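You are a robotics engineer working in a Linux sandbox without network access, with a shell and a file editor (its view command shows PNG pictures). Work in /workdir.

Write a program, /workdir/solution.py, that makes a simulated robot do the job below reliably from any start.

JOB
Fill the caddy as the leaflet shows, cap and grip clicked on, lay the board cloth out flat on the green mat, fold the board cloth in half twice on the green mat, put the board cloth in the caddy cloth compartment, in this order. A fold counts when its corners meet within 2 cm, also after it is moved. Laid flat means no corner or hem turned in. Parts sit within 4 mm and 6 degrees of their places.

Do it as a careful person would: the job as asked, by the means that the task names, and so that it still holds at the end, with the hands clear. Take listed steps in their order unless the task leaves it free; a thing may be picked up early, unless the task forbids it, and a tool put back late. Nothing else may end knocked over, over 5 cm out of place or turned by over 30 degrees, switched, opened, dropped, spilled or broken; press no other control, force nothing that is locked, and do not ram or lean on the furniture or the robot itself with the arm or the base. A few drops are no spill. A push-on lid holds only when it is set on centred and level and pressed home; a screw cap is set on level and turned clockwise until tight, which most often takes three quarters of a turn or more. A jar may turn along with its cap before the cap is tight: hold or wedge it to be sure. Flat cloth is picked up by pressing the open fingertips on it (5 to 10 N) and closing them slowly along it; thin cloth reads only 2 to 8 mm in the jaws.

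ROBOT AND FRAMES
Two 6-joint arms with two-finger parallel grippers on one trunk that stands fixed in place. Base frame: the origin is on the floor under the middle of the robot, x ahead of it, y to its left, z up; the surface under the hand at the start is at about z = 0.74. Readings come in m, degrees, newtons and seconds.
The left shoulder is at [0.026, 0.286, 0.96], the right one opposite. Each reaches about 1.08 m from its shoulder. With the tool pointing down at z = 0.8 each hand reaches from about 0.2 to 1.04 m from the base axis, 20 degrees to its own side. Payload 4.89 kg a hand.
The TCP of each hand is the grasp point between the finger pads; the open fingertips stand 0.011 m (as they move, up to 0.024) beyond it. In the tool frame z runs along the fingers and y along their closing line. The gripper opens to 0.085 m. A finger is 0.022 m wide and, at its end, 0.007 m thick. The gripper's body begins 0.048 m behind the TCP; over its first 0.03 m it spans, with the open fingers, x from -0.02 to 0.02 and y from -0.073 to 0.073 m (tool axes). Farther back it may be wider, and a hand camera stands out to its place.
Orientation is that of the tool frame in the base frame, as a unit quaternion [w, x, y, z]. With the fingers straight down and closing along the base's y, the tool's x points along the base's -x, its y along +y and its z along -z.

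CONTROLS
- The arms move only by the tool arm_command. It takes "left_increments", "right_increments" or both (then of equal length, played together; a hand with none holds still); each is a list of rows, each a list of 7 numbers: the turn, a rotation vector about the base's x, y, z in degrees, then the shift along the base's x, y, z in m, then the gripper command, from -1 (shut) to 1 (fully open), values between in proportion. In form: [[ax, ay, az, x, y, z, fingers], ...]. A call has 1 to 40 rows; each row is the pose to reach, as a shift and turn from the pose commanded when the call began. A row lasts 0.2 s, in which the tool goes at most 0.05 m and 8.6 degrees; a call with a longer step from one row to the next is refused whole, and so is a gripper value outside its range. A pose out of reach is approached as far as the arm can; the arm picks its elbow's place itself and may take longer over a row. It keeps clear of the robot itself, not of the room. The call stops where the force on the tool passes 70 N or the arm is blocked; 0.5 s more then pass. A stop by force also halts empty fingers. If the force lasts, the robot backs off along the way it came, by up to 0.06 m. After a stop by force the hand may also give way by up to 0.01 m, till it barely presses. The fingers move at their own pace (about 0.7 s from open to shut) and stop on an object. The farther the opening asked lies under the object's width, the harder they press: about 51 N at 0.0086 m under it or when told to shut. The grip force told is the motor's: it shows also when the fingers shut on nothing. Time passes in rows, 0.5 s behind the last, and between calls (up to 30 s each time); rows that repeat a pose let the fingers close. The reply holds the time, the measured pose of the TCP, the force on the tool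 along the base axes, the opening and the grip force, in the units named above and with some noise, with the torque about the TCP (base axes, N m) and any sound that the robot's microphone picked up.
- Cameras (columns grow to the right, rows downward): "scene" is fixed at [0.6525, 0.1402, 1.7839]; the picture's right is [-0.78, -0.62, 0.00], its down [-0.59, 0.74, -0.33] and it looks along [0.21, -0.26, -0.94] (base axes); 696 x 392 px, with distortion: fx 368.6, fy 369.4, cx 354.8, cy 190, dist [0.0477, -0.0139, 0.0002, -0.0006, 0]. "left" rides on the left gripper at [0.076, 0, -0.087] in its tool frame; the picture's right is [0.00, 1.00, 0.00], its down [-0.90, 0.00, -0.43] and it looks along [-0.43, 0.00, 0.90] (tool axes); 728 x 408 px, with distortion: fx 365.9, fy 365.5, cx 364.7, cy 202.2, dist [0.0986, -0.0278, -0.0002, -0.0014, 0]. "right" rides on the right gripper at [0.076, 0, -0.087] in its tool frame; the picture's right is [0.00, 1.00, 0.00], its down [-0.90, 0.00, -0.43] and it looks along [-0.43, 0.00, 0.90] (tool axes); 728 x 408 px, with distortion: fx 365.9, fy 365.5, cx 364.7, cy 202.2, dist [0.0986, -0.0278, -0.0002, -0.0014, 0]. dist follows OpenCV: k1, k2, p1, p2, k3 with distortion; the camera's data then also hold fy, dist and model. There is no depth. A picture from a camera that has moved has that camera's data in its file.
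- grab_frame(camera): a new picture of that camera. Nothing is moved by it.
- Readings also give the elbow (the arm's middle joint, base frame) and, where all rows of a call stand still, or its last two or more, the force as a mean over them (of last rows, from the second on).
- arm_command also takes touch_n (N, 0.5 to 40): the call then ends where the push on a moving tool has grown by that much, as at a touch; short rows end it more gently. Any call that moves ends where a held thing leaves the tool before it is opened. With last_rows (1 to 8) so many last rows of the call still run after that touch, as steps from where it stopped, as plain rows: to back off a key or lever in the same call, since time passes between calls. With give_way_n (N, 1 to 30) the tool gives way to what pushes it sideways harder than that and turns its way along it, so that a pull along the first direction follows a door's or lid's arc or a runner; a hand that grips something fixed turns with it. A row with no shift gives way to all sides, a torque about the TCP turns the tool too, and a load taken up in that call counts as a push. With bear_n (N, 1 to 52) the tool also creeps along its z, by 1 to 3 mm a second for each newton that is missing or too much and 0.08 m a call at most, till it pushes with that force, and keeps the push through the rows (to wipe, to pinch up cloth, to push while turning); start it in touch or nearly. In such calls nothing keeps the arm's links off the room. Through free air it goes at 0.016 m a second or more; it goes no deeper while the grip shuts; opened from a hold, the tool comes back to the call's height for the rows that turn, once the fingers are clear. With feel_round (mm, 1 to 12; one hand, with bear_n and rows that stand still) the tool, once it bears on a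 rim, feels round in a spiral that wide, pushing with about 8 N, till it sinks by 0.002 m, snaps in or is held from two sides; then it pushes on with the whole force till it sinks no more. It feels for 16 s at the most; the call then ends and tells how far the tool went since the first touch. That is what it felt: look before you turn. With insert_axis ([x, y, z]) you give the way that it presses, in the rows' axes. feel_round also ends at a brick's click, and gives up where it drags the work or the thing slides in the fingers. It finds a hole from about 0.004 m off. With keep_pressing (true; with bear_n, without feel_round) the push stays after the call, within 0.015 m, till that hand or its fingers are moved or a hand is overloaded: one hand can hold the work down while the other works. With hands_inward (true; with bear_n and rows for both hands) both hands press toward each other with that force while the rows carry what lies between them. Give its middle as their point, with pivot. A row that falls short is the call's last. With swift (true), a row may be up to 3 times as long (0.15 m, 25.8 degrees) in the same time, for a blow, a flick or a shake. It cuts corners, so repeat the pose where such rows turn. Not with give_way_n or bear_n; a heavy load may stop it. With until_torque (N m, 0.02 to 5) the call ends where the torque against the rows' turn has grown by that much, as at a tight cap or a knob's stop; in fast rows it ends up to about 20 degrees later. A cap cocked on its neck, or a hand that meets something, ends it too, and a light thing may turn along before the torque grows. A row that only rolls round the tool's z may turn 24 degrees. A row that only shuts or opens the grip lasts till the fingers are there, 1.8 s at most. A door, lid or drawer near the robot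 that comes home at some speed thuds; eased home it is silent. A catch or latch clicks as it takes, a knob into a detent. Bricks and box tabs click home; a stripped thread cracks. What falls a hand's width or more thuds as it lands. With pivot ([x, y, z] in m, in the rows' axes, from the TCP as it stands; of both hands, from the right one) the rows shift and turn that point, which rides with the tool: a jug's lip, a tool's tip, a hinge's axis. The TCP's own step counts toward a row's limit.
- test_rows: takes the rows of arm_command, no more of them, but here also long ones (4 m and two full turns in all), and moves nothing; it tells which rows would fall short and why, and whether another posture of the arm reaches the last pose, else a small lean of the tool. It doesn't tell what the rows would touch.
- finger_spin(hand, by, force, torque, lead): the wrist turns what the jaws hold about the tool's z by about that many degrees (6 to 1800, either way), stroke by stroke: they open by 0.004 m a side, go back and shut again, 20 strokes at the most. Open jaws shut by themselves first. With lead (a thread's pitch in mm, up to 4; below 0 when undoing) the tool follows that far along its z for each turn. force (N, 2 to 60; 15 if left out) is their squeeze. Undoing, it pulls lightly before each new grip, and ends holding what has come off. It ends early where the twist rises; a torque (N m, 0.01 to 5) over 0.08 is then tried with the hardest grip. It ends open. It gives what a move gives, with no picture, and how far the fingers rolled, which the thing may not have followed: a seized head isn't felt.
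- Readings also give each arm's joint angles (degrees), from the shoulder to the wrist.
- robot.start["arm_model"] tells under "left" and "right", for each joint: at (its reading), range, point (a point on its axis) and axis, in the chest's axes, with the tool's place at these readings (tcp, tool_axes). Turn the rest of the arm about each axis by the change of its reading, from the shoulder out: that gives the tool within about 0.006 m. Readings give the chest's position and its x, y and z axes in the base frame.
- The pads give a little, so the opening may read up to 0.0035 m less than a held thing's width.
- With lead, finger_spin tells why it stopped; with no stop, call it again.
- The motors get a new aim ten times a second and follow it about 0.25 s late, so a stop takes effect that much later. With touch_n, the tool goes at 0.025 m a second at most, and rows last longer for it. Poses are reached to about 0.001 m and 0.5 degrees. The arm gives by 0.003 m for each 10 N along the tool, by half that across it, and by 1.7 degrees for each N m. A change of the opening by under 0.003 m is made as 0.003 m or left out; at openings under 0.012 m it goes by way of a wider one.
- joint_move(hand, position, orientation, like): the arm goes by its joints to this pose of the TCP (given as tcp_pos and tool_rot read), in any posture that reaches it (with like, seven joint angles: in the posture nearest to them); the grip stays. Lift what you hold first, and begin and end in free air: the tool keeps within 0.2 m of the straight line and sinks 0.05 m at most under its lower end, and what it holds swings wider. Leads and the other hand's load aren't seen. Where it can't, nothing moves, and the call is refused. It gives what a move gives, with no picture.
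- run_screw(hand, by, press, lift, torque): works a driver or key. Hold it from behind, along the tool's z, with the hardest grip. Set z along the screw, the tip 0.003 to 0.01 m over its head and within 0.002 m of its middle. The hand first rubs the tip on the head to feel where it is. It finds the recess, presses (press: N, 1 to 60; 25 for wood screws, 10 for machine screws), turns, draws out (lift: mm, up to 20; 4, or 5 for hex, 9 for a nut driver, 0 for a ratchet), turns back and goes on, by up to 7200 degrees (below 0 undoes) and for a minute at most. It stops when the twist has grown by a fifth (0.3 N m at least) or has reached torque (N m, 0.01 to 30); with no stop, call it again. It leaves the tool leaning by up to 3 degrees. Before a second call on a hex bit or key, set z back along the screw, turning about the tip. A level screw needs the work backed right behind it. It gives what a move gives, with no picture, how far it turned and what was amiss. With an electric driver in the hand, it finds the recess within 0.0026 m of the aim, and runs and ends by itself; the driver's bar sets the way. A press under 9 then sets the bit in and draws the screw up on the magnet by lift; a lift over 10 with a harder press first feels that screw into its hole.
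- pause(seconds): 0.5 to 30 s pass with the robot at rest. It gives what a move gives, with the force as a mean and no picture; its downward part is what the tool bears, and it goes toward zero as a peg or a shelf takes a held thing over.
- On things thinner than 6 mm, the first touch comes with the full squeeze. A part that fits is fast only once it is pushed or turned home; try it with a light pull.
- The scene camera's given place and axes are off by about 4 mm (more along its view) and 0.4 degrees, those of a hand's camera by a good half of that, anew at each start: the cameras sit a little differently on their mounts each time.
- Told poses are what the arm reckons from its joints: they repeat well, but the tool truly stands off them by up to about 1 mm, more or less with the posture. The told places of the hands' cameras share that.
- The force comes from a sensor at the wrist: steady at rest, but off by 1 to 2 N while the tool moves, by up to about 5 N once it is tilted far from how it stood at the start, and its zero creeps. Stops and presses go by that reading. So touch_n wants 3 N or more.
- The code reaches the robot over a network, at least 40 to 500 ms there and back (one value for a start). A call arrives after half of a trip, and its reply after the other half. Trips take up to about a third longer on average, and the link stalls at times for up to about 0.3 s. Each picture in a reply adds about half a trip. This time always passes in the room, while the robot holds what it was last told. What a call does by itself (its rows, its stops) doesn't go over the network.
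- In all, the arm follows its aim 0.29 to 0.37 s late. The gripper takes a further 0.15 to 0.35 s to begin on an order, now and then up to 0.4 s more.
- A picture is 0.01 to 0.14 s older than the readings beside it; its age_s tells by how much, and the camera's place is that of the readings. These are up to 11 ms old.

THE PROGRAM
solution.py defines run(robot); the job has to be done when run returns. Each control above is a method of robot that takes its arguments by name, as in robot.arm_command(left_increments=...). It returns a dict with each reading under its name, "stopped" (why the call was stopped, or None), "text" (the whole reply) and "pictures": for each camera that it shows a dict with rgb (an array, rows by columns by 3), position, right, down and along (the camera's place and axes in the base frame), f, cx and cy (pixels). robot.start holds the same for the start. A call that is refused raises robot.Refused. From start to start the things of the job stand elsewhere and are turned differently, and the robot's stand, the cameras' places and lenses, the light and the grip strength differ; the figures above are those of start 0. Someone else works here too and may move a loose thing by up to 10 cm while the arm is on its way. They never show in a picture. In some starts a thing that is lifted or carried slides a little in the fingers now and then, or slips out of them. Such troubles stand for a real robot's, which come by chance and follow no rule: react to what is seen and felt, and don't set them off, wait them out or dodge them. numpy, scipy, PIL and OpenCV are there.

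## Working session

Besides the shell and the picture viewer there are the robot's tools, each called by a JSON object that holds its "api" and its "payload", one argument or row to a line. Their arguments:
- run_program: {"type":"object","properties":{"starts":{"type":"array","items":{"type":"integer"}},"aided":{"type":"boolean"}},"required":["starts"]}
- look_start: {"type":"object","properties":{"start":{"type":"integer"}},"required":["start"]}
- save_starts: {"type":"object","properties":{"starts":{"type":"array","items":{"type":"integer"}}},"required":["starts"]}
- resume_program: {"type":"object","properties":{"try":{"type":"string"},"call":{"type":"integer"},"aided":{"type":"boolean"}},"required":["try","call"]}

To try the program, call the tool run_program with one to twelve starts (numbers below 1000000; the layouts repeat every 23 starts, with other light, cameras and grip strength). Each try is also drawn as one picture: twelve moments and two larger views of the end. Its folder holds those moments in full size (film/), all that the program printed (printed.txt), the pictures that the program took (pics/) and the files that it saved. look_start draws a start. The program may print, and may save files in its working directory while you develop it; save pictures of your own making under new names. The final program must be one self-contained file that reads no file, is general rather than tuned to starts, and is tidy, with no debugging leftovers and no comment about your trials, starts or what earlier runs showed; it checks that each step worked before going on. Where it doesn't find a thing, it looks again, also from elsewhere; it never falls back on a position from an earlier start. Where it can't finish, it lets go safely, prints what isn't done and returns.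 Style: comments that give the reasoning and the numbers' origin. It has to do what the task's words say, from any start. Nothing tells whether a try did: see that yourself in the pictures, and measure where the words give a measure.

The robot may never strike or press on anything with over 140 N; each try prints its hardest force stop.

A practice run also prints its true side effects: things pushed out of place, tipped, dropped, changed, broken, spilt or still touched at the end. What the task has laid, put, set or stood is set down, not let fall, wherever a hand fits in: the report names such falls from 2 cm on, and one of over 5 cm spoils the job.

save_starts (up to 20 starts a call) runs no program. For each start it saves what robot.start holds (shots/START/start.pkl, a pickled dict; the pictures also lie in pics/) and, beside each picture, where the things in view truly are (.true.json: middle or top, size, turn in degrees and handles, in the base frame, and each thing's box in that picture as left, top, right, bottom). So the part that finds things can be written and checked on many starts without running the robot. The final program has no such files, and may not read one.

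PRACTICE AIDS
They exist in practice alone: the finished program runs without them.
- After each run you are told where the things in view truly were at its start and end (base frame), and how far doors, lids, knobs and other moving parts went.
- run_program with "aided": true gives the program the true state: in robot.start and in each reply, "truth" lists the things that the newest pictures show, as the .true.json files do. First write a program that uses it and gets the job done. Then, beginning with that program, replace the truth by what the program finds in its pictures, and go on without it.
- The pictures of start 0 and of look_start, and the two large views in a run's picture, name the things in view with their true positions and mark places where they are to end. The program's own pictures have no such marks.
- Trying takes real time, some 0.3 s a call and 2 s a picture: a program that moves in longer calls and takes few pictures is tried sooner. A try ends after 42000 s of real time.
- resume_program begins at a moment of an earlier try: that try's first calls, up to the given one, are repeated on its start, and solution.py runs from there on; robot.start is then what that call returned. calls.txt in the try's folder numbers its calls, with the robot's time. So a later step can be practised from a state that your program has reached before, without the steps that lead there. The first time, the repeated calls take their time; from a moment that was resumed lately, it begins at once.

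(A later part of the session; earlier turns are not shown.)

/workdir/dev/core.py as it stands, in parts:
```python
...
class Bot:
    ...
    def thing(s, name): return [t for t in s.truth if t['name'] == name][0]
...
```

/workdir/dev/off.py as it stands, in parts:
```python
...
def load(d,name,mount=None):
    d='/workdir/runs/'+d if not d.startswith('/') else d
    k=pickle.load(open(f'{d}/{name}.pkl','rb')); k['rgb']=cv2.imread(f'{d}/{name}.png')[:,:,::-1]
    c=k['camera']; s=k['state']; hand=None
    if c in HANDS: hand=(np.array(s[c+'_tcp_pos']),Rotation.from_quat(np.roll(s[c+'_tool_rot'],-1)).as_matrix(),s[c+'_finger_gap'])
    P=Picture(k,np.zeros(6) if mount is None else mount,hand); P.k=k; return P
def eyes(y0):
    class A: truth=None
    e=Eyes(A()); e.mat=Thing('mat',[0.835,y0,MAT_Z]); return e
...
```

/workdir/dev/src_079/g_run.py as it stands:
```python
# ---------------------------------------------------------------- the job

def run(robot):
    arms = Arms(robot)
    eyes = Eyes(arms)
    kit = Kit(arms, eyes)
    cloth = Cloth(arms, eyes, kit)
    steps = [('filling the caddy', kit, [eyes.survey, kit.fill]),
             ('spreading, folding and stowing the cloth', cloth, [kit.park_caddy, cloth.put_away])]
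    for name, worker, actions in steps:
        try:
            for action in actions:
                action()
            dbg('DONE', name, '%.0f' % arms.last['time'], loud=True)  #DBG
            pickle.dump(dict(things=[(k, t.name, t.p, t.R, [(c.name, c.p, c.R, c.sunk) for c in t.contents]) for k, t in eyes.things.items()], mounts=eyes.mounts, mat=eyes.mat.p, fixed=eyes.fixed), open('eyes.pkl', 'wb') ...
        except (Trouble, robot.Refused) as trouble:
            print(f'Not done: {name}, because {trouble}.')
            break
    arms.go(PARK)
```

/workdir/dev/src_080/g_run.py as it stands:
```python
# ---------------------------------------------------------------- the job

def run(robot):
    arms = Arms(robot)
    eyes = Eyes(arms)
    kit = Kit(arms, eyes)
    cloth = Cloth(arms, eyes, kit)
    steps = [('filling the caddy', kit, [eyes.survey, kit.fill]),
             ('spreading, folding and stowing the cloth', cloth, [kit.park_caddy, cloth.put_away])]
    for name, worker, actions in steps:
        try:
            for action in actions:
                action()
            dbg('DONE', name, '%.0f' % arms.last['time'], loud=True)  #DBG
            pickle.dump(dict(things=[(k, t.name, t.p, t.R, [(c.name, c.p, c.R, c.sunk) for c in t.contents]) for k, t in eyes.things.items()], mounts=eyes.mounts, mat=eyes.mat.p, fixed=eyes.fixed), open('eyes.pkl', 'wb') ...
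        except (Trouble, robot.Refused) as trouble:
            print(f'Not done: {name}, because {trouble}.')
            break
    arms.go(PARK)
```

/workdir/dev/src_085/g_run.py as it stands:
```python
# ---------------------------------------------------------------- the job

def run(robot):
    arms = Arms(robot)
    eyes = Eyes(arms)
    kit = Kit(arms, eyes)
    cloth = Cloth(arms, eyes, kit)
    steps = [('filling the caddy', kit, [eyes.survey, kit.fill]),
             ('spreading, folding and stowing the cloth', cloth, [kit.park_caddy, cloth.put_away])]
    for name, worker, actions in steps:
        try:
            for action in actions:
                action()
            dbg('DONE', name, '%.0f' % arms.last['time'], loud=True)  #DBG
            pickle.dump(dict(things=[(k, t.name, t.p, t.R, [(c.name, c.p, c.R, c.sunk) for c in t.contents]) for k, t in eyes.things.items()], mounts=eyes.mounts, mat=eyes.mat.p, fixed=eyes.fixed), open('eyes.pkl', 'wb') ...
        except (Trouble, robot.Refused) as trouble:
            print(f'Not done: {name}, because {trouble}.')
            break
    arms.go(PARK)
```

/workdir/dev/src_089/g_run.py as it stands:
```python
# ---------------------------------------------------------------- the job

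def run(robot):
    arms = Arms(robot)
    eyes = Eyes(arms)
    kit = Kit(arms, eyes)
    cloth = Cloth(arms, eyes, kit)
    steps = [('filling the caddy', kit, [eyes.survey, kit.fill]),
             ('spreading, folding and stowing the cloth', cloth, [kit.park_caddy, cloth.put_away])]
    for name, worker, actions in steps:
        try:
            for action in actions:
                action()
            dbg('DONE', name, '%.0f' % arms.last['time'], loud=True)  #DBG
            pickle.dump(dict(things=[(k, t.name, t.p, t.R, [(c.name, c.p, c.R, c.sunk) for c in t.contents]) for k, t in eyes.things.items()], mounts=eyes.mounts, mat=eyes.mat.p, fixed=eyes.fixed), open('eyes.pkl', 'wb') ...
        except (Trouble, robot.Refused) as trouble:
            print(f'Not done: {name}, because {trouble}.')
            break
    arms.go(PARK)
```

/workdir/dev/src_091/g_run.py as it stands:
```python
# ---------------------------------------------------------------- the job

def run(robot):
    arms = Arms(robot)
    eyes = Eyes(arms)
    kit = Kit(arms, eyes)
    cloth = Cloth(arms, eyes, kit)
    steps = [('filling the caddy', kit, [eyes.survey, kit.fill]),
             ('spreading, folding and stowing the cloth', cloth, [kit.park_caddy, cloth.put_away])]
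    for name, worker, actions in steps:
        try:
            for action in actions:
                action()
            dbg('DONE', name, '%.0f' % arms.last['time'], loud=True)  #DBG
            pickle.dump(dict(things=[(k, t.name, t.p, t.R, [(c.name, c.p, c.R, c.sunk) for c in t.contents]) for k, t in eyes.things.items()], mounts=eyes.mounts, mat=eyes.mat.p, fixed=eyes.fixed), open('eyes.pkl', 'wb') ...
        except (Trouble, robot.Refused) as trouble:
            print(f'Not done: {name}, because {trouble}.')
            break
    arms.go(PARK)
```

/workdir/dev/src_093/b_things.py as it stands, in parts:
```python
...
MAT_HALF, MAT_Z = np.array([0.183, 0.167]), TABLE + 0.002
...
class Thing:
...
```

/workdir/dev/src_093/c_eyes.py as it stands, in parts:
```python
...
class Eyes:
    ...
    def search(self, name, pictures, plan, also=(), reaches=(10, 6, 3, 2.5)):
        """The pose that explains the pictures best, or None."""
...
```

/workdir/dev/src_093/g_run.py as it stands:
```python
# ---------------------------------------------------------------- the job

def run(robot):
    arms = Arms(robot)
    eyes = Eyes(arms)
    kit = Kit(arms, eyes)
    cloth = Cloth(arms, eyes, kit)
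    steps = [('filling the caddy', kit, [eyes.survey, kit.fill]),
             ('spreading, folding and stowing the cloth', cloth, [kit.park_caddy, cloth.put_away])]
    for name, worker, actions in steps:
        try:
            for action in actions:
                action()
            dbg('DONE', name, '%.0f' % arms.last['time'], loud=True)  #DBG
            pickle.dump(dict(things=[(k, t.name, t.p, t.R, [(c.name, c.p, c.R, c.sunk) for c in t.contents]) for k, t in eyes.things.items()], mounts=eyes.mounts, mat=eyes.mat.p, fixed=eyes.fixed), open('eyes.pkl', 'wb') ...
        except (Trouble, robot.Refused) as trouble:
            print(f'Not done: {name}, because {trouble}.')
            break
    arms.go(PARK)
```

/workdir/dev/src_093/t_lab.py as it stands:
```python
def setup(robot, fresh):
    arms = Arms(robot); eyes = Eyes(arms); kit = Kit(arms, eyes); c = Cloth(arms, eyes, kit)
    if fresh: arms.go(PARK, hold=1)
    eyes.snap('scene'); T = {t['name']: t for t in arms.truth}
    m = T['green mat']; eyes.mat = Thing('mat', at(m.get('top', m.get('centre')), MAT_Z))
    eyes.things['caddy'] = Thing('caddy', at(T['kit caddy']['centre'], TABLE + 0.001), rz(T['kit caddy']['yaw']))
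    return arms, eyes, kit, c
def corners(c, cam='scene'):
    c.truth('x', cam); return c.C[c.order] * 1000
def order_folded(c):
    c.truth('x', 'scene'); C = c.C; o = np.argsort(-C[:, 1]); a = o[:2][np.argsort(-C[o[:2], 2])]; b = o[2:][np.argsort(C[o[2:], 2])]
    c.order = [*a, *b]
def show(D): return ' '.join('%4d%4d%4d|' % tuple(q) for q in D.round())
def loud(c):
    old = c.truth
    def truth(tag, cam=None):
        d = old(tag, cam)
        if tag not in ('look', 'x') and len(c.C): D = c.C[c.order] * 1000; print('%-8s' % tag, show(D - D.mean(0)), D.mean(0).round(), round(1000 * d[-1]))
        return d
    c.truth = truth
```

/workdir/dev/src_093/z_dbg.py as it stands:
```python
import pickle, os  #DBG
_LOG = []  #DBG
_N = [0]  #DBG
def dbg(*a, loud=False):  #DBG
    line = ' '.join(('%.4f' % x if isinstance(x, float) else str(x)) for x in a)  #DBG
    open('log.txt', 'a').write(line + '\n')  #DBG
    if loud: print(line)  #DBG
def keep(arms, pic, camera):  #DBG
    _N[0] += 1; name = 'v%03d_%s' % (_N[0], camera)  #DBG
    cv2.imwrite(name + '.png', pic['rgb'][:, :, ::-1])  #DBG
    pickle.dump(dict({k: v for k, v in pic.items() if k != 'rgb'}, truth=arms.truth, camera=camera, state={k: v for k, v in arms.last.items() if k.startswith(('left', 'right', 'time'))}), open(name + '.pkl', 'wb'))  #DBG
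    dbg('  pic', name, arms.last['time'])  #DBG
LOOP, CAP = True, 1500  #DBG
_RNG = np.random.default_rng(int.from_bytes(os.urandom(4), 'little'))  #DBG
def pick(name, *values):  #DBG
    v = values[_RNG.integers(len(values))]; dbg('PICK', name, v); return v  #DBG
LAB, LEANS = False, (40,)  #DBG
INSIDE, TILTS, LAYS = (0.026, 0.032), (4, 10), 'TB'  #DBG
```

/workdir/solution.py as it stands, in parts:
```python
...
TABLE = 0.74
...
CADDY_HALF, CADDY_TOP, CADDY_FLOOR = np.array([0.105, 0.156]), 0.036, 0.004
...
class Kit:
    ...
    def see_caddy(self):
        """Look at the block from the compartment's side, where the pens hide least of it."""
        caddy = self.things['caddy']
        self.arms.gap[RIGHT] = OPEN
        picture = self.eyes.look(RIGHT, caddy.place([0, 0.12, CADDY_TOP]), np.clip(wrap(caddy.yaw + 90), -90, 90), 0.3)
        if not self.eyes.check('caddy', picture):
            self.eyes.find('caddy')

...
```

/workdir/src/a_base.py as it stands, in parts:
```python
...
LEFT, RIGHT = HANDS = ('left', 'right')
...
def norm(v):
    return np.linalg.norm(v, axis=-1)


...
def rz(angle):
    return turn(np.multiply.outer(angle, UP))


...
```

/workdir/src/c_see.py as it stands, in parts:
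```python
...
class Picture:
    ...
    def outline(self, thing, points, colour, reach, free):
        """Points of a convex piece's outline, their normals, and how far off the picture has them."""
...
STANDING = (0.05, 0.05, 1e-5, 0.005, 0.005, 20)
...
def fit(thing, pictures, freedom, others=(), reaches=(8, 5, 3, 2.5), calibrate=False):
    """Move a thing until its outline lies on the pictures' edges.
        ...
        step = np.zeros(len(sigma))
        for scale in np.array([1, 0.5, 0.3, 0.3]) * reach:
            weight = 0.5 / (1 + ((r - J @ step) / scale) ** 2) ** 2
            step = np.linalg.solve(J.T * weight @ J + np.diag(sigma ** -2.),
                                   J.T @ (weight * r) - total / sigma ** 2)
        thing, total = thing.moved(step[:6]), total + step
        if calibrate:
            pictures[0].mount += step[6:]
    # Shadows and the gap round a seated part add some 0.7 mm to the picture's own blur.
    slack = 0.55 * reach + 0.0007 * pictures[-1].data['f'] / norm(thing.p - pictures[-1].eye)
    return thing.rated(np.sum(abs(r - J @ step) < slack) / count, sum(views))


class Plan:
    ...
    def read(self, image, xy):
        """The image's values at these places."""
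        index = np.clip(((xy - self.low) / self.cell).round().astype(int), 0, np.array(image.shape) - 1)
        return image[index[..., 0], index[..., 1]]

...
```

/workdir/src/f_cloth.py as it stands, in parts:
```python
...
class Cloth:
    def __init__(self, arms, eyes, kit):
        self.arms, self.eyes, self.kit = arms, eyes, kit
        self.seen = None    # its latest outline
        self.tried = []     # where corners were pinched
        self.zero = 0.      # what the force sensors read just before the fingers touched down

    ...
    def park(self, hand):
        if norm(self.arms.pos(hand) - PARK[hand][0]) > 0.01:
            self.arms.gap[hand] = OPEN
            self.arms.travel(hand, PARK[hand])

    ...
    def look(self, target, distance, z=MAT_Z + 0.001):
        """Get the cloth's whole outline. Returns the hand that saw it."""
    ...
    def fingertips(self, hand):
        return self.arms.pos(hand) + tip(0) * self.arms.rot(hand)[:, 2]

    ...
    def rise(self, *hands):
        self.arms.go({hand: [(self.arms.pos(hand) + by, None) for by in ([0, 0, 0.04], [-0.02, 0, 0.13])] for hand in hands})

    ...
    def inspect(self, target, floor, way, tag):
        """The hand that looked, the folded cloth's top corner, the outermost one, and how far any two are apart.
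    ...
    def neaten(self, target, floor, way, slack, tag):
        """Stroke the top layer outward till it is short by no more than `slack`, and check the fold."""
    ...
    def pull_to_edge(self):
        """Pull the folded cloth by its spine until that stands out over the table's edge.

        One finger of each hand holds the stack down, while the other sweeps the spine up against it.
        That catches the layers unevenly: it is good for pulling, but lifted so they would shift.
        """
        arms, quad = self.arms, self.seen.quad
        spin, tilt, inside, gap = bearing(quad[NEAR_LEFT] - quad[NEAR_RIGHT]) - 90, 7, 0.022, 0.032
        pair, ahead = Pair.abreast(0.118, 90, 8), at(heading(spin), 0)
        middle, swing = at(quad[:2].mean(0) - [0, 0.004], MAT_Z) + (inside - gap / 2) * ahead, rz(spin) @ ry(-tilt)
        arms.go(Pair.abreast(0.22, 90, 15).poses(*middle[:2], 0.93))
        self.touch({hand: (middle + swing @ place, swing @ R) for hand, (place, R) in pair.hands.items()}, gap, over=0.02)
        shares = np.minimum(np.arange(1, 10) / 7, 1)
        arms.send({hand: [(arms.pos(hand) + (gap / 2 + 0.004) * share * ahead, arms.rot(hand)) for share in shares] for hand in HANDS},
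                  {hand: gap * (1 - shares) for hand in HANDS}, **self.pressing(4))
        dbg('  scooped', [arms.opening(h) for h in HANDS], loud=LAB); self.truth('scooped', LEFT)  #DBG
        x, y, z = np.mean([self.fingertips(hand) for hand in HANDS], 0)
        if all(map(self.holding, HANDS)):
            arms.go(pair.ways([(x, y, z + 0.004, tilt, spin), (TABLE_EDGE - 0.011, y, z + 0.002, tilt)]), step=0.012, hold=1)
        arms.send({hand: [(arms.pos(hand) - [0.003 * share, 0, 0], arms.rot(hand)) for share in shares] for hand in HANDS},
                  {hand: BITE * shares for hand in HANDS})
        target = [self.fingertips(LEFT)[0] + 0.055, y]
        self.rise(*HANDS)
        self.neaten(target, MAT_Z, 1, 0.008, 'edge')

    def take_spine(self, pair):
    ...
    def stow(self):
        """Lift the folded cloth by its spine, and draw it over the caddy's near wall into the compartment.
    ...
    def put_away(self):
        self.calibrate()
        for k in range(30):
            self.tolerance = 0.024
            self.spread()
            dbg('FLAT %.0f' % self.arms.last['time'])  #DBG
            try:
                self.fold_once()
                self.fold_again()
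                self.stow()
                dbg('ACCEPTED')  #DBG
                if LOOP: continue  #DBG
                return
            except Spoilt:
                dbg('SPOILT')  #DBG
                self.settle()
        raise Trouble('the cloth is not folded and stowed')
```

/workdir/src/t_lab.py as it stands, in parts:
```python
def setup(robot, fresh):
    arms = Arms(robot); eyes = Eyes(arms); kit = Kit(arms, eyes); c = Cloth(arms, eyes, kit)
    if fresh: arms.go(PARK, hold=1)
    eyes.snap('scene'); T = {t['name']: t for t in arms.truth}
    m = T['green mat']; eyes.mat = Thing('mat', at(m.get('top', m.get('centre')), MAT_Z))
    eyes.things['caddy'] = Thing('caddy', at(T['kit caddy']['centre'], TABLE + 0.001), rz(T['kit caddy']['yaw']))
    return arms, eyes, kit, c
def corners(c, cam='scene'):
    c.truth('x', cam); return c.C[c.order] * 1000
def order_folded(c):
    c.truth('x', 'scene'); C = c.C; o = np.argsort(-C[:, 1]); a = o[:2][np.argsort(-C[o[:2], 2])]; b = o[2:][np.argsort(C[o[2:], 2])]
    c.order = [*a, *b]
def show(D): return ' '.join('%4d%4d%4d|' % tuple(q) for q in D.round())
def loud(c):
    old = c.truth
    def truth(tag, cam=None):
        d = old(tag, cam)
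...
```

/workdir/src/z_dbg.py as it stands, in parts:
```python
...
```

```bash
cd /workdir; dev/b.sh g_run.py; cat > dev/pad.py <<'E'
from off import *
solution.dbg=lambda *a,**k:None
import os
rows=[]
for f in sorted(glob.glob('/workdir/runs/0[89]*/eyes.pkl')):
    d=os.path.dirname(f); L=open(d+'/log.txt').read()
    m=re.search(r'touch pad.*\n(?:.*\n)*?  pic (v\d+_right).*\n  check pad match ([\d.]+)',L)
    if not m or float(m[2])>0.72: continue
    E=pickle.load(open(f,'rb')); P=load(d,m[1],E['mounts']['right'])
    if not P.k['truth']: continue
    t=[t for t in P.k['truth'] if t['name'].endswith('pad')][0]
    pad=Thing('pad',np.array(t['centre'])-[0,0,0.0115-0.001],rz(t['yaw']),sunk=0.007)
    g=fit(pad,[P],STANDING,reaches=(10,6,3,2.5))
    loc,nor,off,_=P.outline(g,g.shape.outline,'black',4,P.free)
    s=norm(g.p-P.eye)/P.data['f']*1000
    sides=[(loc[:,0]>0.054),(loc[:,0]<-0.054),(loc[:,1]>0.023),(loc[:,1]<-0.023)]
    print(d[-12:],m[2],'%.2f'%g.match,'mm/px %.2f'%s,[('%.1f'%(np.nanmedian(off[q])*s),'%.2f'%np.isnan(off[q]).mean()) for q in sides if q.any()])
E
cd dev; python3 pad.py 2>&1 | grep -v Warn | tail -30
```

```text
2343 ../solution.py
/080_start20 0.69 0.93 mm/px 0.67 [('-0.2', '0.00'), ('0.0', '0.00'), ('1.2', '0.00'), ('0.7', '0.00')]
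/080_start23 0.61 0.66 mm/px 0.67 [('0.0', '0.00'), ('-0.7', '0.00'), ('0.0', '0.00'), ('1.9', '0.00')]
/080_start33 0.63 0.84 mm/px 0.67 [('1.7', '0.00'), ('-0.0', '0.00'), ('0.0', '0.00'), ('1.9', '0.25')]
/085_start55 0.62 0.63 mm/px 0.68 [('0.7', '0.00'), ('0.0', '0.00'), ('2.1', '0.00'), ('0.0', '0.00')]
/085_start61 0.71 0.91 mm/px 0.66 [('-0.0', '0.00'), ('0.3', '0.00'), ('0.1', '0.00'), ('1.7', '0.00')]
/086_start71 0.72 0.76 mm/px 0.67 [('0.0', '0.00'), ('0.0', '0.00'), ('1.9', '0.00'), ('0.0', '0.00')]
/086_start74 0.71 0.69 mm/px 0.66 [('-0.0', '0.04'), ('1.9', '0.00'), ('2.0', '0.02'), ('0.0', '0.00')]
/086_start76 0.60 0.60 mm/px 0.67 [('-0.0', '0.00'), ('0.9', '0.00'), ('0.0', '0.00'), ('2.2', '0.00')]
/086_start78 0.62 0.62 mm/px 0.68 [('1.0', '0.00'), ('0.0', '0.00'), ('2.1', '0.00'), ('0.0', '0.00')]
/086_start79 0.63 0.73 mm/px 0.67 [('0.9', '0.00'), ('0.0', '0.00'), ('0.0', '0.00'), ('1.8', '0.36')]
/086_start80 0.63 0.79 mm/px 0.67 [('0.5', '0.00'), ('0.0', '0.00'), ('1.7', '0.00'), ('0.2', '0.00')]
091_start100 0.70 0.86 mm/px 0.67 [('-0.0', '0.00'), ('-0.1', '0.00'), ('0.0', '0.00'), ('1.6', '0.00')]
091_start101 0.61 0.61 mm/px 0.68 [('0.9', '0.00'), ('0.0', '0.00'), ('2.0', '0.00'), ('0.1', '0.00')]
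091_start105 0.72 0.89 mm/px 0.68 [('0.0', '0.00'), ('0.3', '0.00'), ('0.1', '0.00'), ('1.7', '0.00')]
/091_start90 0.60 0.65 mm/px 0.67 [('-0.1', '0.00'), ('0.0', '0.00'), ('1.8', '0.00'), ('0.1', '0.00')]
/091_start99 0.65 0.61 mm/px 0.67 [('0.0', '0.04'), ('1.3', '0.00'), ('2.3', '0.02'), ('0.0', '0.00')]
093_start113 0.63 0.85 mm/px 0.67 [('0.2', '0.00'), ('-0.0', '0.00'), ('1.8', '0.00'), ('0.1', '0.00')]
093_start117 0.64 0.65 mm/px 0.68 [('1.0', '0.00'), ('0.0', '0.00'), ('1.9', '0.00'), ('0.2', '0.00')]
```

```bash
cd /workdir; python3 - <<'E'
p='src/c_see.py'; s=open(p).read()
old="""    # Shadows and the gap round a seated part add some 0.7 mm to the picture's own blur.
    slack = 0.55 * reach + 0.0007 * pictures[-1].data['f'] / norm(thing.p - pictures[-1].eye)
"""
new="""    # Shadows add some 0.7 mm to the picture's own blur, and the dark gap round the seated pad 2 mm.
    blur = 0.002 if thing.name == 'pad' and thing.sunk > 0 else 0.0007
    slack = 0.55 * reach + blur * pictures[-1].data['f'] / norm(thing.p - pictures[-1].eye)
"""
assert old in s; open(p,'w').write(s.replace(old,new))
p='src/f_cloth.py'; s=open(p).read()
s=s.replace("""        self.zero = 0.      # what""","""        self.tolerance = 0.024
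        self.zero = 0.      # what""")
open(p,'w').write(s)
E
cat > src/t_x.py <<'E'
LAB = True
def run(robot):
    arms, eyes, kit, c = setup(robot, False); c.order = [1, 0, 3, 2]; loud(c)
    eyes.mounts[LEFT] = np.array([0.0027,0.0015,0.0095,-0.179,-0.0528,-0.1461])
    kit.see_caddy = kit.park_caddy = lambda: None
    c.neaten([0.77, 0.03], MAT_Z, 1, 0.014, 'FOLD2')
    c.stow()
    print('ok', arms.last['time'])
E
dev/b.sh t_lab.py t_x.py; cd dev; python3 pad.py 2>&1 | grep -v Warn | cut -c1-24 | tr '\n' ' '
```

```text
2356 ../solution.py
/080_start20 0.69 1.00 m /080_start23 0.61 1.00 m /080_start33 0.63 0.87 m /085_start55 0.62 1.00 m /085_start61 0.71 1.00 m /086_start71 0.72 1.00 m /086_start74 0.71 1.00 m /086_start76 0.60 1.00 m /086_start78 0.62 1.00 m /086_start79 0.63 0.74 m /086_start80 0.63 1.00 m 091_start100 0.70 0.99 m 091_start101 0.61 1.00 m 091_start105 0.72 1.00 m /091_start90 0.60 1.00 m /091_start99 0.65 0.95 m 093_start113 0.63 1.00 m 093_start117 0.64 1.00 m 
```

{"api": "resume_program", "payload": {
  "try": "089_start81",
  "call": 369,
  "aided": true
}}

```text
start 81: the program crashed; ended at 1027 s after 108 calls; force stops 0; side effects: none; picture: runs/099_start81/film.png
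truly, at the start (base frame, m): kit caddy middle [0.853, -0.157, 0.76], turned 156.0 degrees; kit pen middle [0.945, -0.478, 0.812], turned -90.0 degrees; kit pen middle [0.945, -0.386, 0.812], turned -90.0 degrees; kit pen middle [0.945, -0.524, 0.812], turned -90.0 degrees; kit pen middle [0.945, -0.432, 0.812], turned -90.0 degrees; cleaner bottle middle [1.102, -0.404, 0.798], turned 13.0 degrees; eraser pad middle [0.718, -0.5, 0.751], turned -18.0 degrees; spray cap middle [0.838, -0.606, 0.755], turned 59.0 degrees; eraser grip middle [0.686, -0.398, 0.751], turned -14.0 degrees; board cloth middle [0.832, 0.259, 0.759], its own corners [[0.74, 0.218, 0.743], [0.835, 0.244, 0.741], [0.939, 0.362, 0.741], [0.846, 0.171, 0.755]], 21% lying open; green mat top [0.835, 0.058, 0.742], turned -90.0 degrees; caddy cloth compartment top [0.874, -0.11, 0.746], turned 156.0 degrees
truly, at the end (base frame, m): kit caddy middle [0.755, -0.301, 0.758], turned -91.0 degrees; kit pen middle [0.89, -0.221, 0.812], turned 35.0 degrees; kit pen middle [0.89, -0.257, 0.812], turned 40.0 degrees; kit pen middle [0.889, -0.293, 0.812], turned 26.0 degrees; kit pen middle [0.888, -0.33, 0.812], turned 20.0 degrees; cleaner bottle middle [0.857, -0.377, 0.803], turned 136.0 degrees; eraser pad middle [0.837, -0.269, 0.782], turned 89.0 degrees; spray cap middle [0.857, -0.377, 0.851], turned -163.0 degrees; eraser grip middle [0.837, -0.269, 0.797], turned 89.0 degrees; board cloth middle [0.687, -0.29, 0.748], its own corners [[0.604, -0.235, 0.751], [0.614, -0.229, 0.75], [0.618, -0.223, 0.747], [0.604, -0.232, 0.745]], 28% lying open; green mat top [0.835, 0.058, 0.742], turned -90.0 degrees; caddy cloth compartment top [0.703, -0.301, 0.744], turned -91.0 degrees
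FOLD2      -6  -2  -3|    3   0  -2|    5   2   2|   -1   0   3| [846. 100. 746.] 13
FOLD2 777 est 11 [-8  1  1] [154 151] true 13
  scooped [0.0033, 0.0]
scooped   -10   0  -2|    4  -1  -2|    6   1   2|    0   1   3| [852.  99. 745.] 17
edge      -12   0  -2|    4  -2  -2|    6   1   2|    0   0   3| [852.  99. 745.] 18
edge 819 est 9 [-8  1  0] [152 150] true 18
edge      -15   0  -2|    3  -2  -2|    7   2   0|    4   0   2| [855.  98. 744.] 22
edge 846 est 11 [-1  0  0] [150 150] true 22
  scooped [0.0039, 0.0033]
scooped   -15   0  -1|    3  -2  -1|    8   1   0|    3   0   2| [858.  98. 744.] 23
edge       -6   2  -2|    6  -5  -2|    8  -2   3|   -8   4   2| [712.  94. 745.] 16
edge 896 est 19 [-15   1   1] [158 151] true 16
edge       -9   3  -2|    3  -4  -2|    7  -2   3|   -1   2   2| [716.  93. 745.] 17
edge 923 est 11 [-8  1  2] [153 149] true 17
faces      -9   3  -2|    3  -4  -2|    7  -2   3|   -1   2   2| [716.  93. 745.] 17
over       -6   4   9|   -6  -4  -6|    4  -2  -8|    9   3   4| [ 632. -238.  796.] 21
dragged     5   1   2|   -6  -5   2|   -7  -3  -3|    9   6  -2| [ 631. -238.  748.] 19
STOWED      4   1   2|   -7  -5   2|   -7  -3  -3|    9   7  -2| [ 632. -239.  748.] 20
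STOWED 986 est 23 [-11  -5   5] [161 155] true 20
STOWED      5   1   2|   -6  -5   2|   -7  -3  -3|    9   7  -2| [ 621. -235.  748.] 20
STOWED 1006 est 23 [-11  -6   4] [161 154] true 20
STOWED      4   1   2|   -6  -5   3|   -6  -2  -3|    8   7  -1| [ 610. -230.  748.] 19
STOWED 1027 est 34 [-2 -6  4] [162 154] true 19
Traceback (most recent call last):
  File "solution.py", line 2353, in run
    c.stow()
    ~~~~~~^^
  File "solution.py", line 2304, in stow
    self.neaten([x, y], TABLE + CADDY_FLOOR, -1, 0.011, 'STOWED')
    ~~~~~~~~~~~^^^^^^^^^^^^^^^^^^^^^^^^^^^^^^^^^^^^^^^^^^^^^^^^^^
  File "solution.py", line 2231, in neaten
    raise Spoilt
<run_path>.Spoilt
```

```bash
cd /workdir; grep -h "scooped \[" runs/09[13]*/log.txt | tr -d '\n' | sed 's/  scooped//g'; echo; cat dev/cyc.py; cat dev/cy2.py; cd dev; python3 cy2.py 093 | head -70
```

```text
 [0.0064, 0.0044] [0.0032, 0.0043] [0.0035, 0.0027] [0.0069, 0.005] [0.0023, 0.0026] [0.0065, 0.0037] [0.0056, 0.0032] [0.0084, 0.0036] [0.0046, 0.0049] [0.0038, 0.0021] [0.0097, 0.0037] [0.0092, 0.0069] [0.0066, 0.0059] [0.0032, 0.0056] [0.0051, 0.0032] [0.0043, 0.0032] [0.0096, 0.0052] [0.0041, 0.0] [0.002, 0.002] [0.0021, 0.0029] [0.0, 0.0036] [0.006, 0.0044] [0.002, 0.0027] [0.0023, 0.0037] [0.0085, 0.0025] [0.006, 0.0032] [0.0, 0.0032] [0.0043, 0.0032] [0.0023, 0.0032] [0.002, 0.0035] [0.0, 0.0035] [0.0032, 0.0048] [0.0043, 0.0032] [0.0029, 0.0029]
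import sys,glob,re,ast,numpy as np
np.set_printoptions(linewidth=200,suppress=True)
def cycles(*runs):
    out=[]
    for run in runs:
      for d in sorted(glob.glob('/workdir/runs/%s_start*'%run)):
        try: L=open(d+'/log.txt').read().split('\n')
        except FileNotFoundError: continue
        last=None; c=None; pic=None
        for l in L:
            if l.startswith('  pic'): pic=l.split()[1]
            m=re.match(r'TRUE (\w+) (\d+) (\[\[.*\]\]) open',l)
            if m:
                C=np.array(ast.literal_eval(m[3])); tag=m[1]
                if tag=='look': last=C
                elif c is not None and not c.get('end'):
                    c[tag]=C[c['order']]*1000; c.setdefault('all',[]).append((tag,c[tag])); c['t1']=int(m[2]); c['pic_'+tag]=pic
            if l.startswith('FLAT') and last is not None:
                q=last-last.mean(0); f=lambda sx,sy:int(np.argmax(q[:,0]*sx+q[:,1]*sy))
                o=[f(1,1),f(-1,1),f(-1,-1),f(1,-1)]
                c=dict(id=d.split('/')[-1].replace('_start','_'),dir=d,t=int(l.split()[1]),order=o,flat=last[o]*1000,strips=[],P={},notes=[]); out.append(c)
            if c is None or c.get('end'): continue
            if l.startswith('  strip'): c['strips'].append(round(1000*float(l.split()[-1])))
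            if l.startswith('PICK'): c['P'][l.split()[1]]=l.split()[2].rstrip('0') if '.' in l else l.split()[2]
            if l.startswith(('  scooped','  faces')): c['g_'+l.split()[0]]=[round(1000*float(x),1) for x in re.findall(r'[\d.]+',l.split(']')[0])]
            if l.startswith(('  ridge','  regrip')): c.setdefault('g_ridge',[]).append(round(1000*float(l.split()[1]),1))
            if l.startswith('LOST'): c['notes'].append('LOST')
            m=re.match(r'(FOLD2|STOWED|EDGE2) \d+ est (\d+) \[(.*?)\] \[(.*?)\]',l)
            if m: c['est_'+m[1]]=(int(m[2]),list(map(int,m[3].split())),list(map(int,m[4].split())))
            if l.startswith(('SPOILT','ACCEPTED')): c['end']=l.split()[0]
    return out
def mx(D): return max(np.linalg.norm(a-b) for a in D for b in D)
def rel(D): return ' '.join('%4d%4d%4d |'%tuple(q) for q in (D-D.mean(0)).round())
if __name__=='__main__':
    for c in cycles(*sys.argv[1:]):
        f=c.get('fold1'); 
        print(c['id'],c['t'],'f1',None if f is None else round(max(np.linalg.norm(f[0]-f[1]),np.linalg.norm(f[2]-f[3]))),c['strips'],
          *['%s %d%s'%(k[0]+k[-1],round(mx(c[k])),'(%d)'%c['est_'+k][0] if 'est_'+k in c else '') for k in ('FOLD2','scooped','edge','STOWED') if k in c],*c['notes'],c.get('end','')[:3])
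import sys; sys.path.insert(0,'/workdir/dev')
from cyc import *
for c in cycles(*sys.argv[1:]):
    f=c.get('fold1'); P=c['P']
    print(c['id'][4:],c['t'],'f1',None if f is None else round(max(np.linalg.norm(f[0]-f[1]),np.linalg.norm(f[2]-f[3]))),c['strips'],c.get('g_ridge'),*P.values(),*c['notes'],c.get('end','')[:3])
    for k,D in c.get('all',[]):
        if k in ('FOLD2','edge','STOWED'):
            print('  %-6s'%k,rel(D).replace(' |','|'),round(mx(D)),*c.get('est_'+k,''),*((c.get('g_scooped'),c.get('g_faces')) if k=='edge' else ''))
108 753 f1 10 [0, 6] [2.4, 3.6] 40 0.018 7 LOST SPO
  FOLD2   -16  -6  -3|    8   4  -2|    6   2   0|    2   2   6| 26 11 [-6, 5, 8] [154, 150]
108 1152 f1 8 [0, 6] [2.4, 3.6] 40 0.018 2 LOST SPO
  FOLD2    -6   0  -8|    4   3  -4|    3  -3   6|   -2   1   6| 17 18 [-5, 5, 17] [154, 149]
109 575 f1 7 [0, 0, 0, 4] [4.4, 4.7] 40 0.018 7 0.008 SPO
  FOLD2    -6   1  -3|    2  -2   0|    4  -1   2|   -1   1   2| 11 10 [-6, 7, 3] [153, 148]
  edge     -3   2  -4|    3  -2   0|    4  -3   2|   -5   2   2| 10 [2.1, 2.9] [3.1, 3.1]
  STOWED  -21   4  -6|    0  -1   4|   15  -5  -2|    6   2   5| 37 13 [-10, 8, 5] [158, 154]
109 1132 f1 5 [0, 8] [4.7, 5.7] 40 0.018 2 LOST SPO
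  FOLD2    -4   0  -4|    0  -1  -3|    6  -1   0|   -2   2   7| 12 12 [-9, 7, 4] [153, 150]
111 602 f1 5 [0, 0, 10] [2.4, 3.6] 40 0.022 7 0.008 SPO
  FOLD2    -8   2  -1|    8  -4  -1|    9  -2   0|   -9   2   2| 19 20 [-19, 6, 1] [162, 150]
  edge     -7   5  -1|    9  -5  -1|    8  -4   0|   -9   3   2| 20 [6.0, 4.4] [3.6, 3.2]
  STOWED  -14   6   0|    3  -5   0|   13  -4   0|   -1   4   2| 29 17 [-14, 10, 2] [163, 153]
111 1197 f1 14 [0, 4, 6] [2.4, 3.6] 40 0.018 7 0. SPO
  FOLD2    -6   3  -8|    3  -3  -3|    6   2   0|   -4  -1  11| 20 12 [12, -1, 3] [154, 148]
  edge     -5   4  -9|    5  -4  -2|    9   0   0|  -10   0  11| 22 [2.0, 2.7] [4.0, 3.6]
  STOWED  -12  11  -6|    6  -5  -3|   10  -4  -1|   -4  -3  11| 27 21 [-15, 6, 13] [162, 160]
112 704 f1 10 [] None SPO
112 826 f1 7 [0, 4] [4.4, 3.9] 40 0.018 7 0.008 SPO
  FOLD2   -12   2  -2|    6  -2  -2|    4  -2   0|    2   1   4| 17 7 [-6, 4, 3] [155, 150]
  edge     -8   2  -2|    8  -6   0|    7  -4   1|   -8   8   2| 21 [2.3, 3.7] [3.2, 3.2]
  STOWED  -51 -22  -3|    8   5  -3|   22   1  -3|   20  17  10| 82 25 [-6, 22, 8] [158, 155]
113 540 f1 4 [0, 8] [2.7, 3.5] 40 0.018 7 0.008 ACC
  FOLD2    -6  -1  -2|    3   0  -2|    5   1   0|   -2   0   4| 11 10 [-9, 3, 2] [154, 151]
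  edge     -5  -1  -2|    3   0  -2|    5   1   0|   -3   1   4| 10 [8.5, 2.5] [4.5, 2.7]
  STOWED   -9  -4  -1|    1  -3  -1|    7   4  -1|    2   2   4| 18 7 [-7, 1, 2] [154, 153]
114 654 f1 7 [0, 6] [3.2, 4.0] 40 0.022 7 0.008 ACC
  FOLD2    -4  -1  -2|    2   0  -1|    4   1   1|   -2  -1   3| 9 8 [-7, 3, 2] [154, 149]
  edge     -1   0  -3|    2   0  -1|    4  -1   1|   -4   0   3| 8 [6.0, 3.2] [3.6, 4.4]
  STOWED  -24   4  -2|   10   1  -2|   12  -3  -2|    3  -1   5| 37 10 [-8, 3, 6] [152, 149]
114 1353 f1 21 [0, 6] [2.4, 3.6] 40 0.018 2 LOST SPO
  FOLD2    -4  -2  -6|    4  -4  -6|    3   6   0|   -2   0  12| 20 13 [-6, -4, 10] [156, 149]
117 728 f1 20 [0, 8] [2.3, 3.6] 40 0.018 7 0. ACC
  FOLD2    -1   0  -8|    5   1  -7|   -4  -6   7|    1   5   8| 18 11 [-7, 7, 5] [154, 151]
  edge      2  -1  -8|    4   2  -6|   -6  -7   7|    0   5   8| 18 [4.3, 3.2] [4.3, 3.2]
  STOWED    0   0  -7|    3   4  -5|   -7  -8   6|    4   4   6| 19 3 [0, 2, 0] [153, 149]
117 1495 f1 14 [0, 8] [2.9, 3.6] 40 0.018 7 0. ACC
  FOLD2   -13  -1 -10|    8   3  -5|    2  -3   4|    2   1  10| 25 22 [-8, 13, 16] [154, 150]
  edge    -11 -10  -6|    4   4  -4|    5   1   4|    3   5   6| 24 [2.3, 3.2] [4.3, 3.2]
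  STOWED  -19  -7  -6|    6   5  -8|    5  -1   4|    9   4  10| 34 3 [2, 1, 2] [153, 151]
118 492 f1 4 [0, 0, 4] [2.3, 3.5] 40 0.018 2 0.008 ACC
  FOLD2    -5   0  -1|    4  -2  -1|    4   2   0|   -2  -2   3| 9 9 [-8, 2, 1] [155, 151]
  edge     -4   4  -2|    6  -2  -2|    4  -2   0|   -6   0   3| 14 [2.0, 3.5] [3.5, 3.2]
  STOWED  -10   5  -2|    2   1  -2|    6  -3  -1|    2  -3   5| 18 14 [10, -8, 4] [157, 152]
118 993 f1 9 [] None SPO
118 1116 f1 4 [0, 4] [2.3, 3.5] 40 0.018 2 LOST SPO
  FOLD2    -5   0  -2|    2   2   0|    5  -2   1|   -1   0   2| 11 10 [-8, 6, 2] [155, 150]
118 1442 f1 16 [0, 5] [2.0, 3.5] 40 SPO
  FOLD2   -20   9  -5|   10  -6  -5|   16  -7  -3|   -6   3  12| 39 28 [-26, 10, 6] [165, 151]
126 537 f1 4 [0, 4] [2.4, 3.6] 40 0.022 2 0. SPO
  FOLD2    -4  -8  -2|    4  -2  -2|    2   8   0|   -2   2   4| 17 8 [-4, -6, 4] [153, 144]
  edge     -4  -4  -2|    6  -3  -2|    5   3   2|   -7   4   4| 16 [3.2, 4.8] [3.2, 3.6]
  STOWED  -10   3  -3|    5  -4  -3|    7   0   2|   -3   1   5| 18 11 [-10, 5, 2] [160, 154]
126 1369 f1 31 [0, 5] [5.6, 4.3] 40 0.022 7 0.008 SPO
  FOLD2     0   1 -10|    8   7  -8|  -12 -12   8|    4   5  10| 31 13 [-7, 5, 10] [152, 148]
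  edge      0   6  -8|   12   4 -10|   -8 -16   8|   -4   6  10| 33 [4.3, 3.2] [3.2, 3.6]
  STOWED    2  11 -12|   12  10 -11|  -16 -27   0|    3   6  23| 48 27 [-11, -3, 25] [152, 153]
128 535 f1 6 [0, 4, 4, 4] [0.0, 0.0] 40 SPO
128 936 f1 13 [4] [1.5, 3.2] 40 0.022 7 0. SPO
  FOLD2   -22 -12  -2|   10  -2  -2|    7   8  -2|    4   5   8| 35 7 [-6, 3, 2] [153, 149]
  edge    -18 -10  -2|   12  -5  -2|   10   4  -2|   -3  11   7| 31 [2.9, 2.9] [3.6, 2.9]
  STOWED  -46 -32  -1|   18   4  -2|   20   8  -1|    8  20   4| 78 17 [-10, 13, 3] [158, 157]
```

```bash
cd /workdir; python3 - <<'E'
p='src/f_cloth.py'; s=open(p).read()
def sub(a,b):
    global s
    assert s.count(a)==1,a
    s=s.replace(a,b)
sub("""        target = [self.fingertips(LEFT)[0] + 0.055, y]
        self.rise(*HANDS)
        self.neaten(target, MAT_Z, 1, 0.008, 'edge')
""","""        target = [self.fingertips(LEFT)[0] + 0.055, y]
        self.rise(*HANDS)
        self.look(target, 0.3, MAT_Z + 0.004)
""")
sub("""        else:
            raise Spoilt
        self.park(LEFT)
        self.kit.see_caddy()""","""        else:
            raise Spoilt
        self.neaten(self.seen.middle, MAT_Z, 1, pick('slack', 0.008, 0.013), 'edge')
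        self.park(LEFT)
        self.kit.see_caddy()""")
sub("""        self.neaten([x, y], TABLE + CADDY_FLOOR, -1, 0.011, 'STOWED')
""","""        if self.inspect([x, y], TABLE + CADDY_FLOOR, -1, 'STOWED')[3] > self.tolerance:
            raise Spoilt
""")
open(p,'w').write(s)
p='src/z_dbg.py'; s=open(p).read(); sub('True, 1500','True, 1700'); open(p,'w').write(s)
p='dev/cyc.py'; s=open(p).read(); sub('EDGE2','edge'); sub("c['est_'+m[1]]=(int(m[2]),list(map(int,m[3].split())),list(map(int,m[4].split())))","c['est_'+m[1]]=(int(m[2]),list(map(int,m[3].split())),list(map(int,m[4].split()))); c.setdefault('ests',{})[len(c['all'])-1]=c['est_'+m[1]]"); open(p,'w').write(s)
p='dev/cy2.py'; s=open(p).read(); sub("for k,D in c.get('all',[]):","for i,(k,D) in enumerate(c.get('all',[])):"); sub("*c.get('est_'+k,'')","*c.get('ests',{}).get(i,'')"); open(p,'w').write(s)
E
cat dev/seq.py; dev/b.sh g_run.py; cp -r src dev/src_100; python3 -m pyflakes solution.py 2>/dev/null | head
```

```text
import sys,glob,re
for d in sorted(glob.glob('/workdir/runs/%s_start*'%sys.argv[1])):
    s=''
    for l in open(d+'/log.txt'):
        m=re.match(r'TRUE look (\d+) .* open ([\d.]+)',l)
        if m: s+='%d '%round(100*float(m[2]))
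        for k,v in (('HANG','H'),('DRAW','D'),('SHAKE','S'),('OPEN OUT','O'),('spoilt','!'),('FLAT','\n   FLAT'),('SMOOTH','M'),('TUG','T'),('UNTUCK','U')):
            if l.startswith(k): s+=v+(l.split()[1]+' ' if k=='FLAT' else 'e' if k=='HANG' and float(l.split()[1])>0.29 else '')
    print(d[-7:],s)
2347 ../solution.py
```

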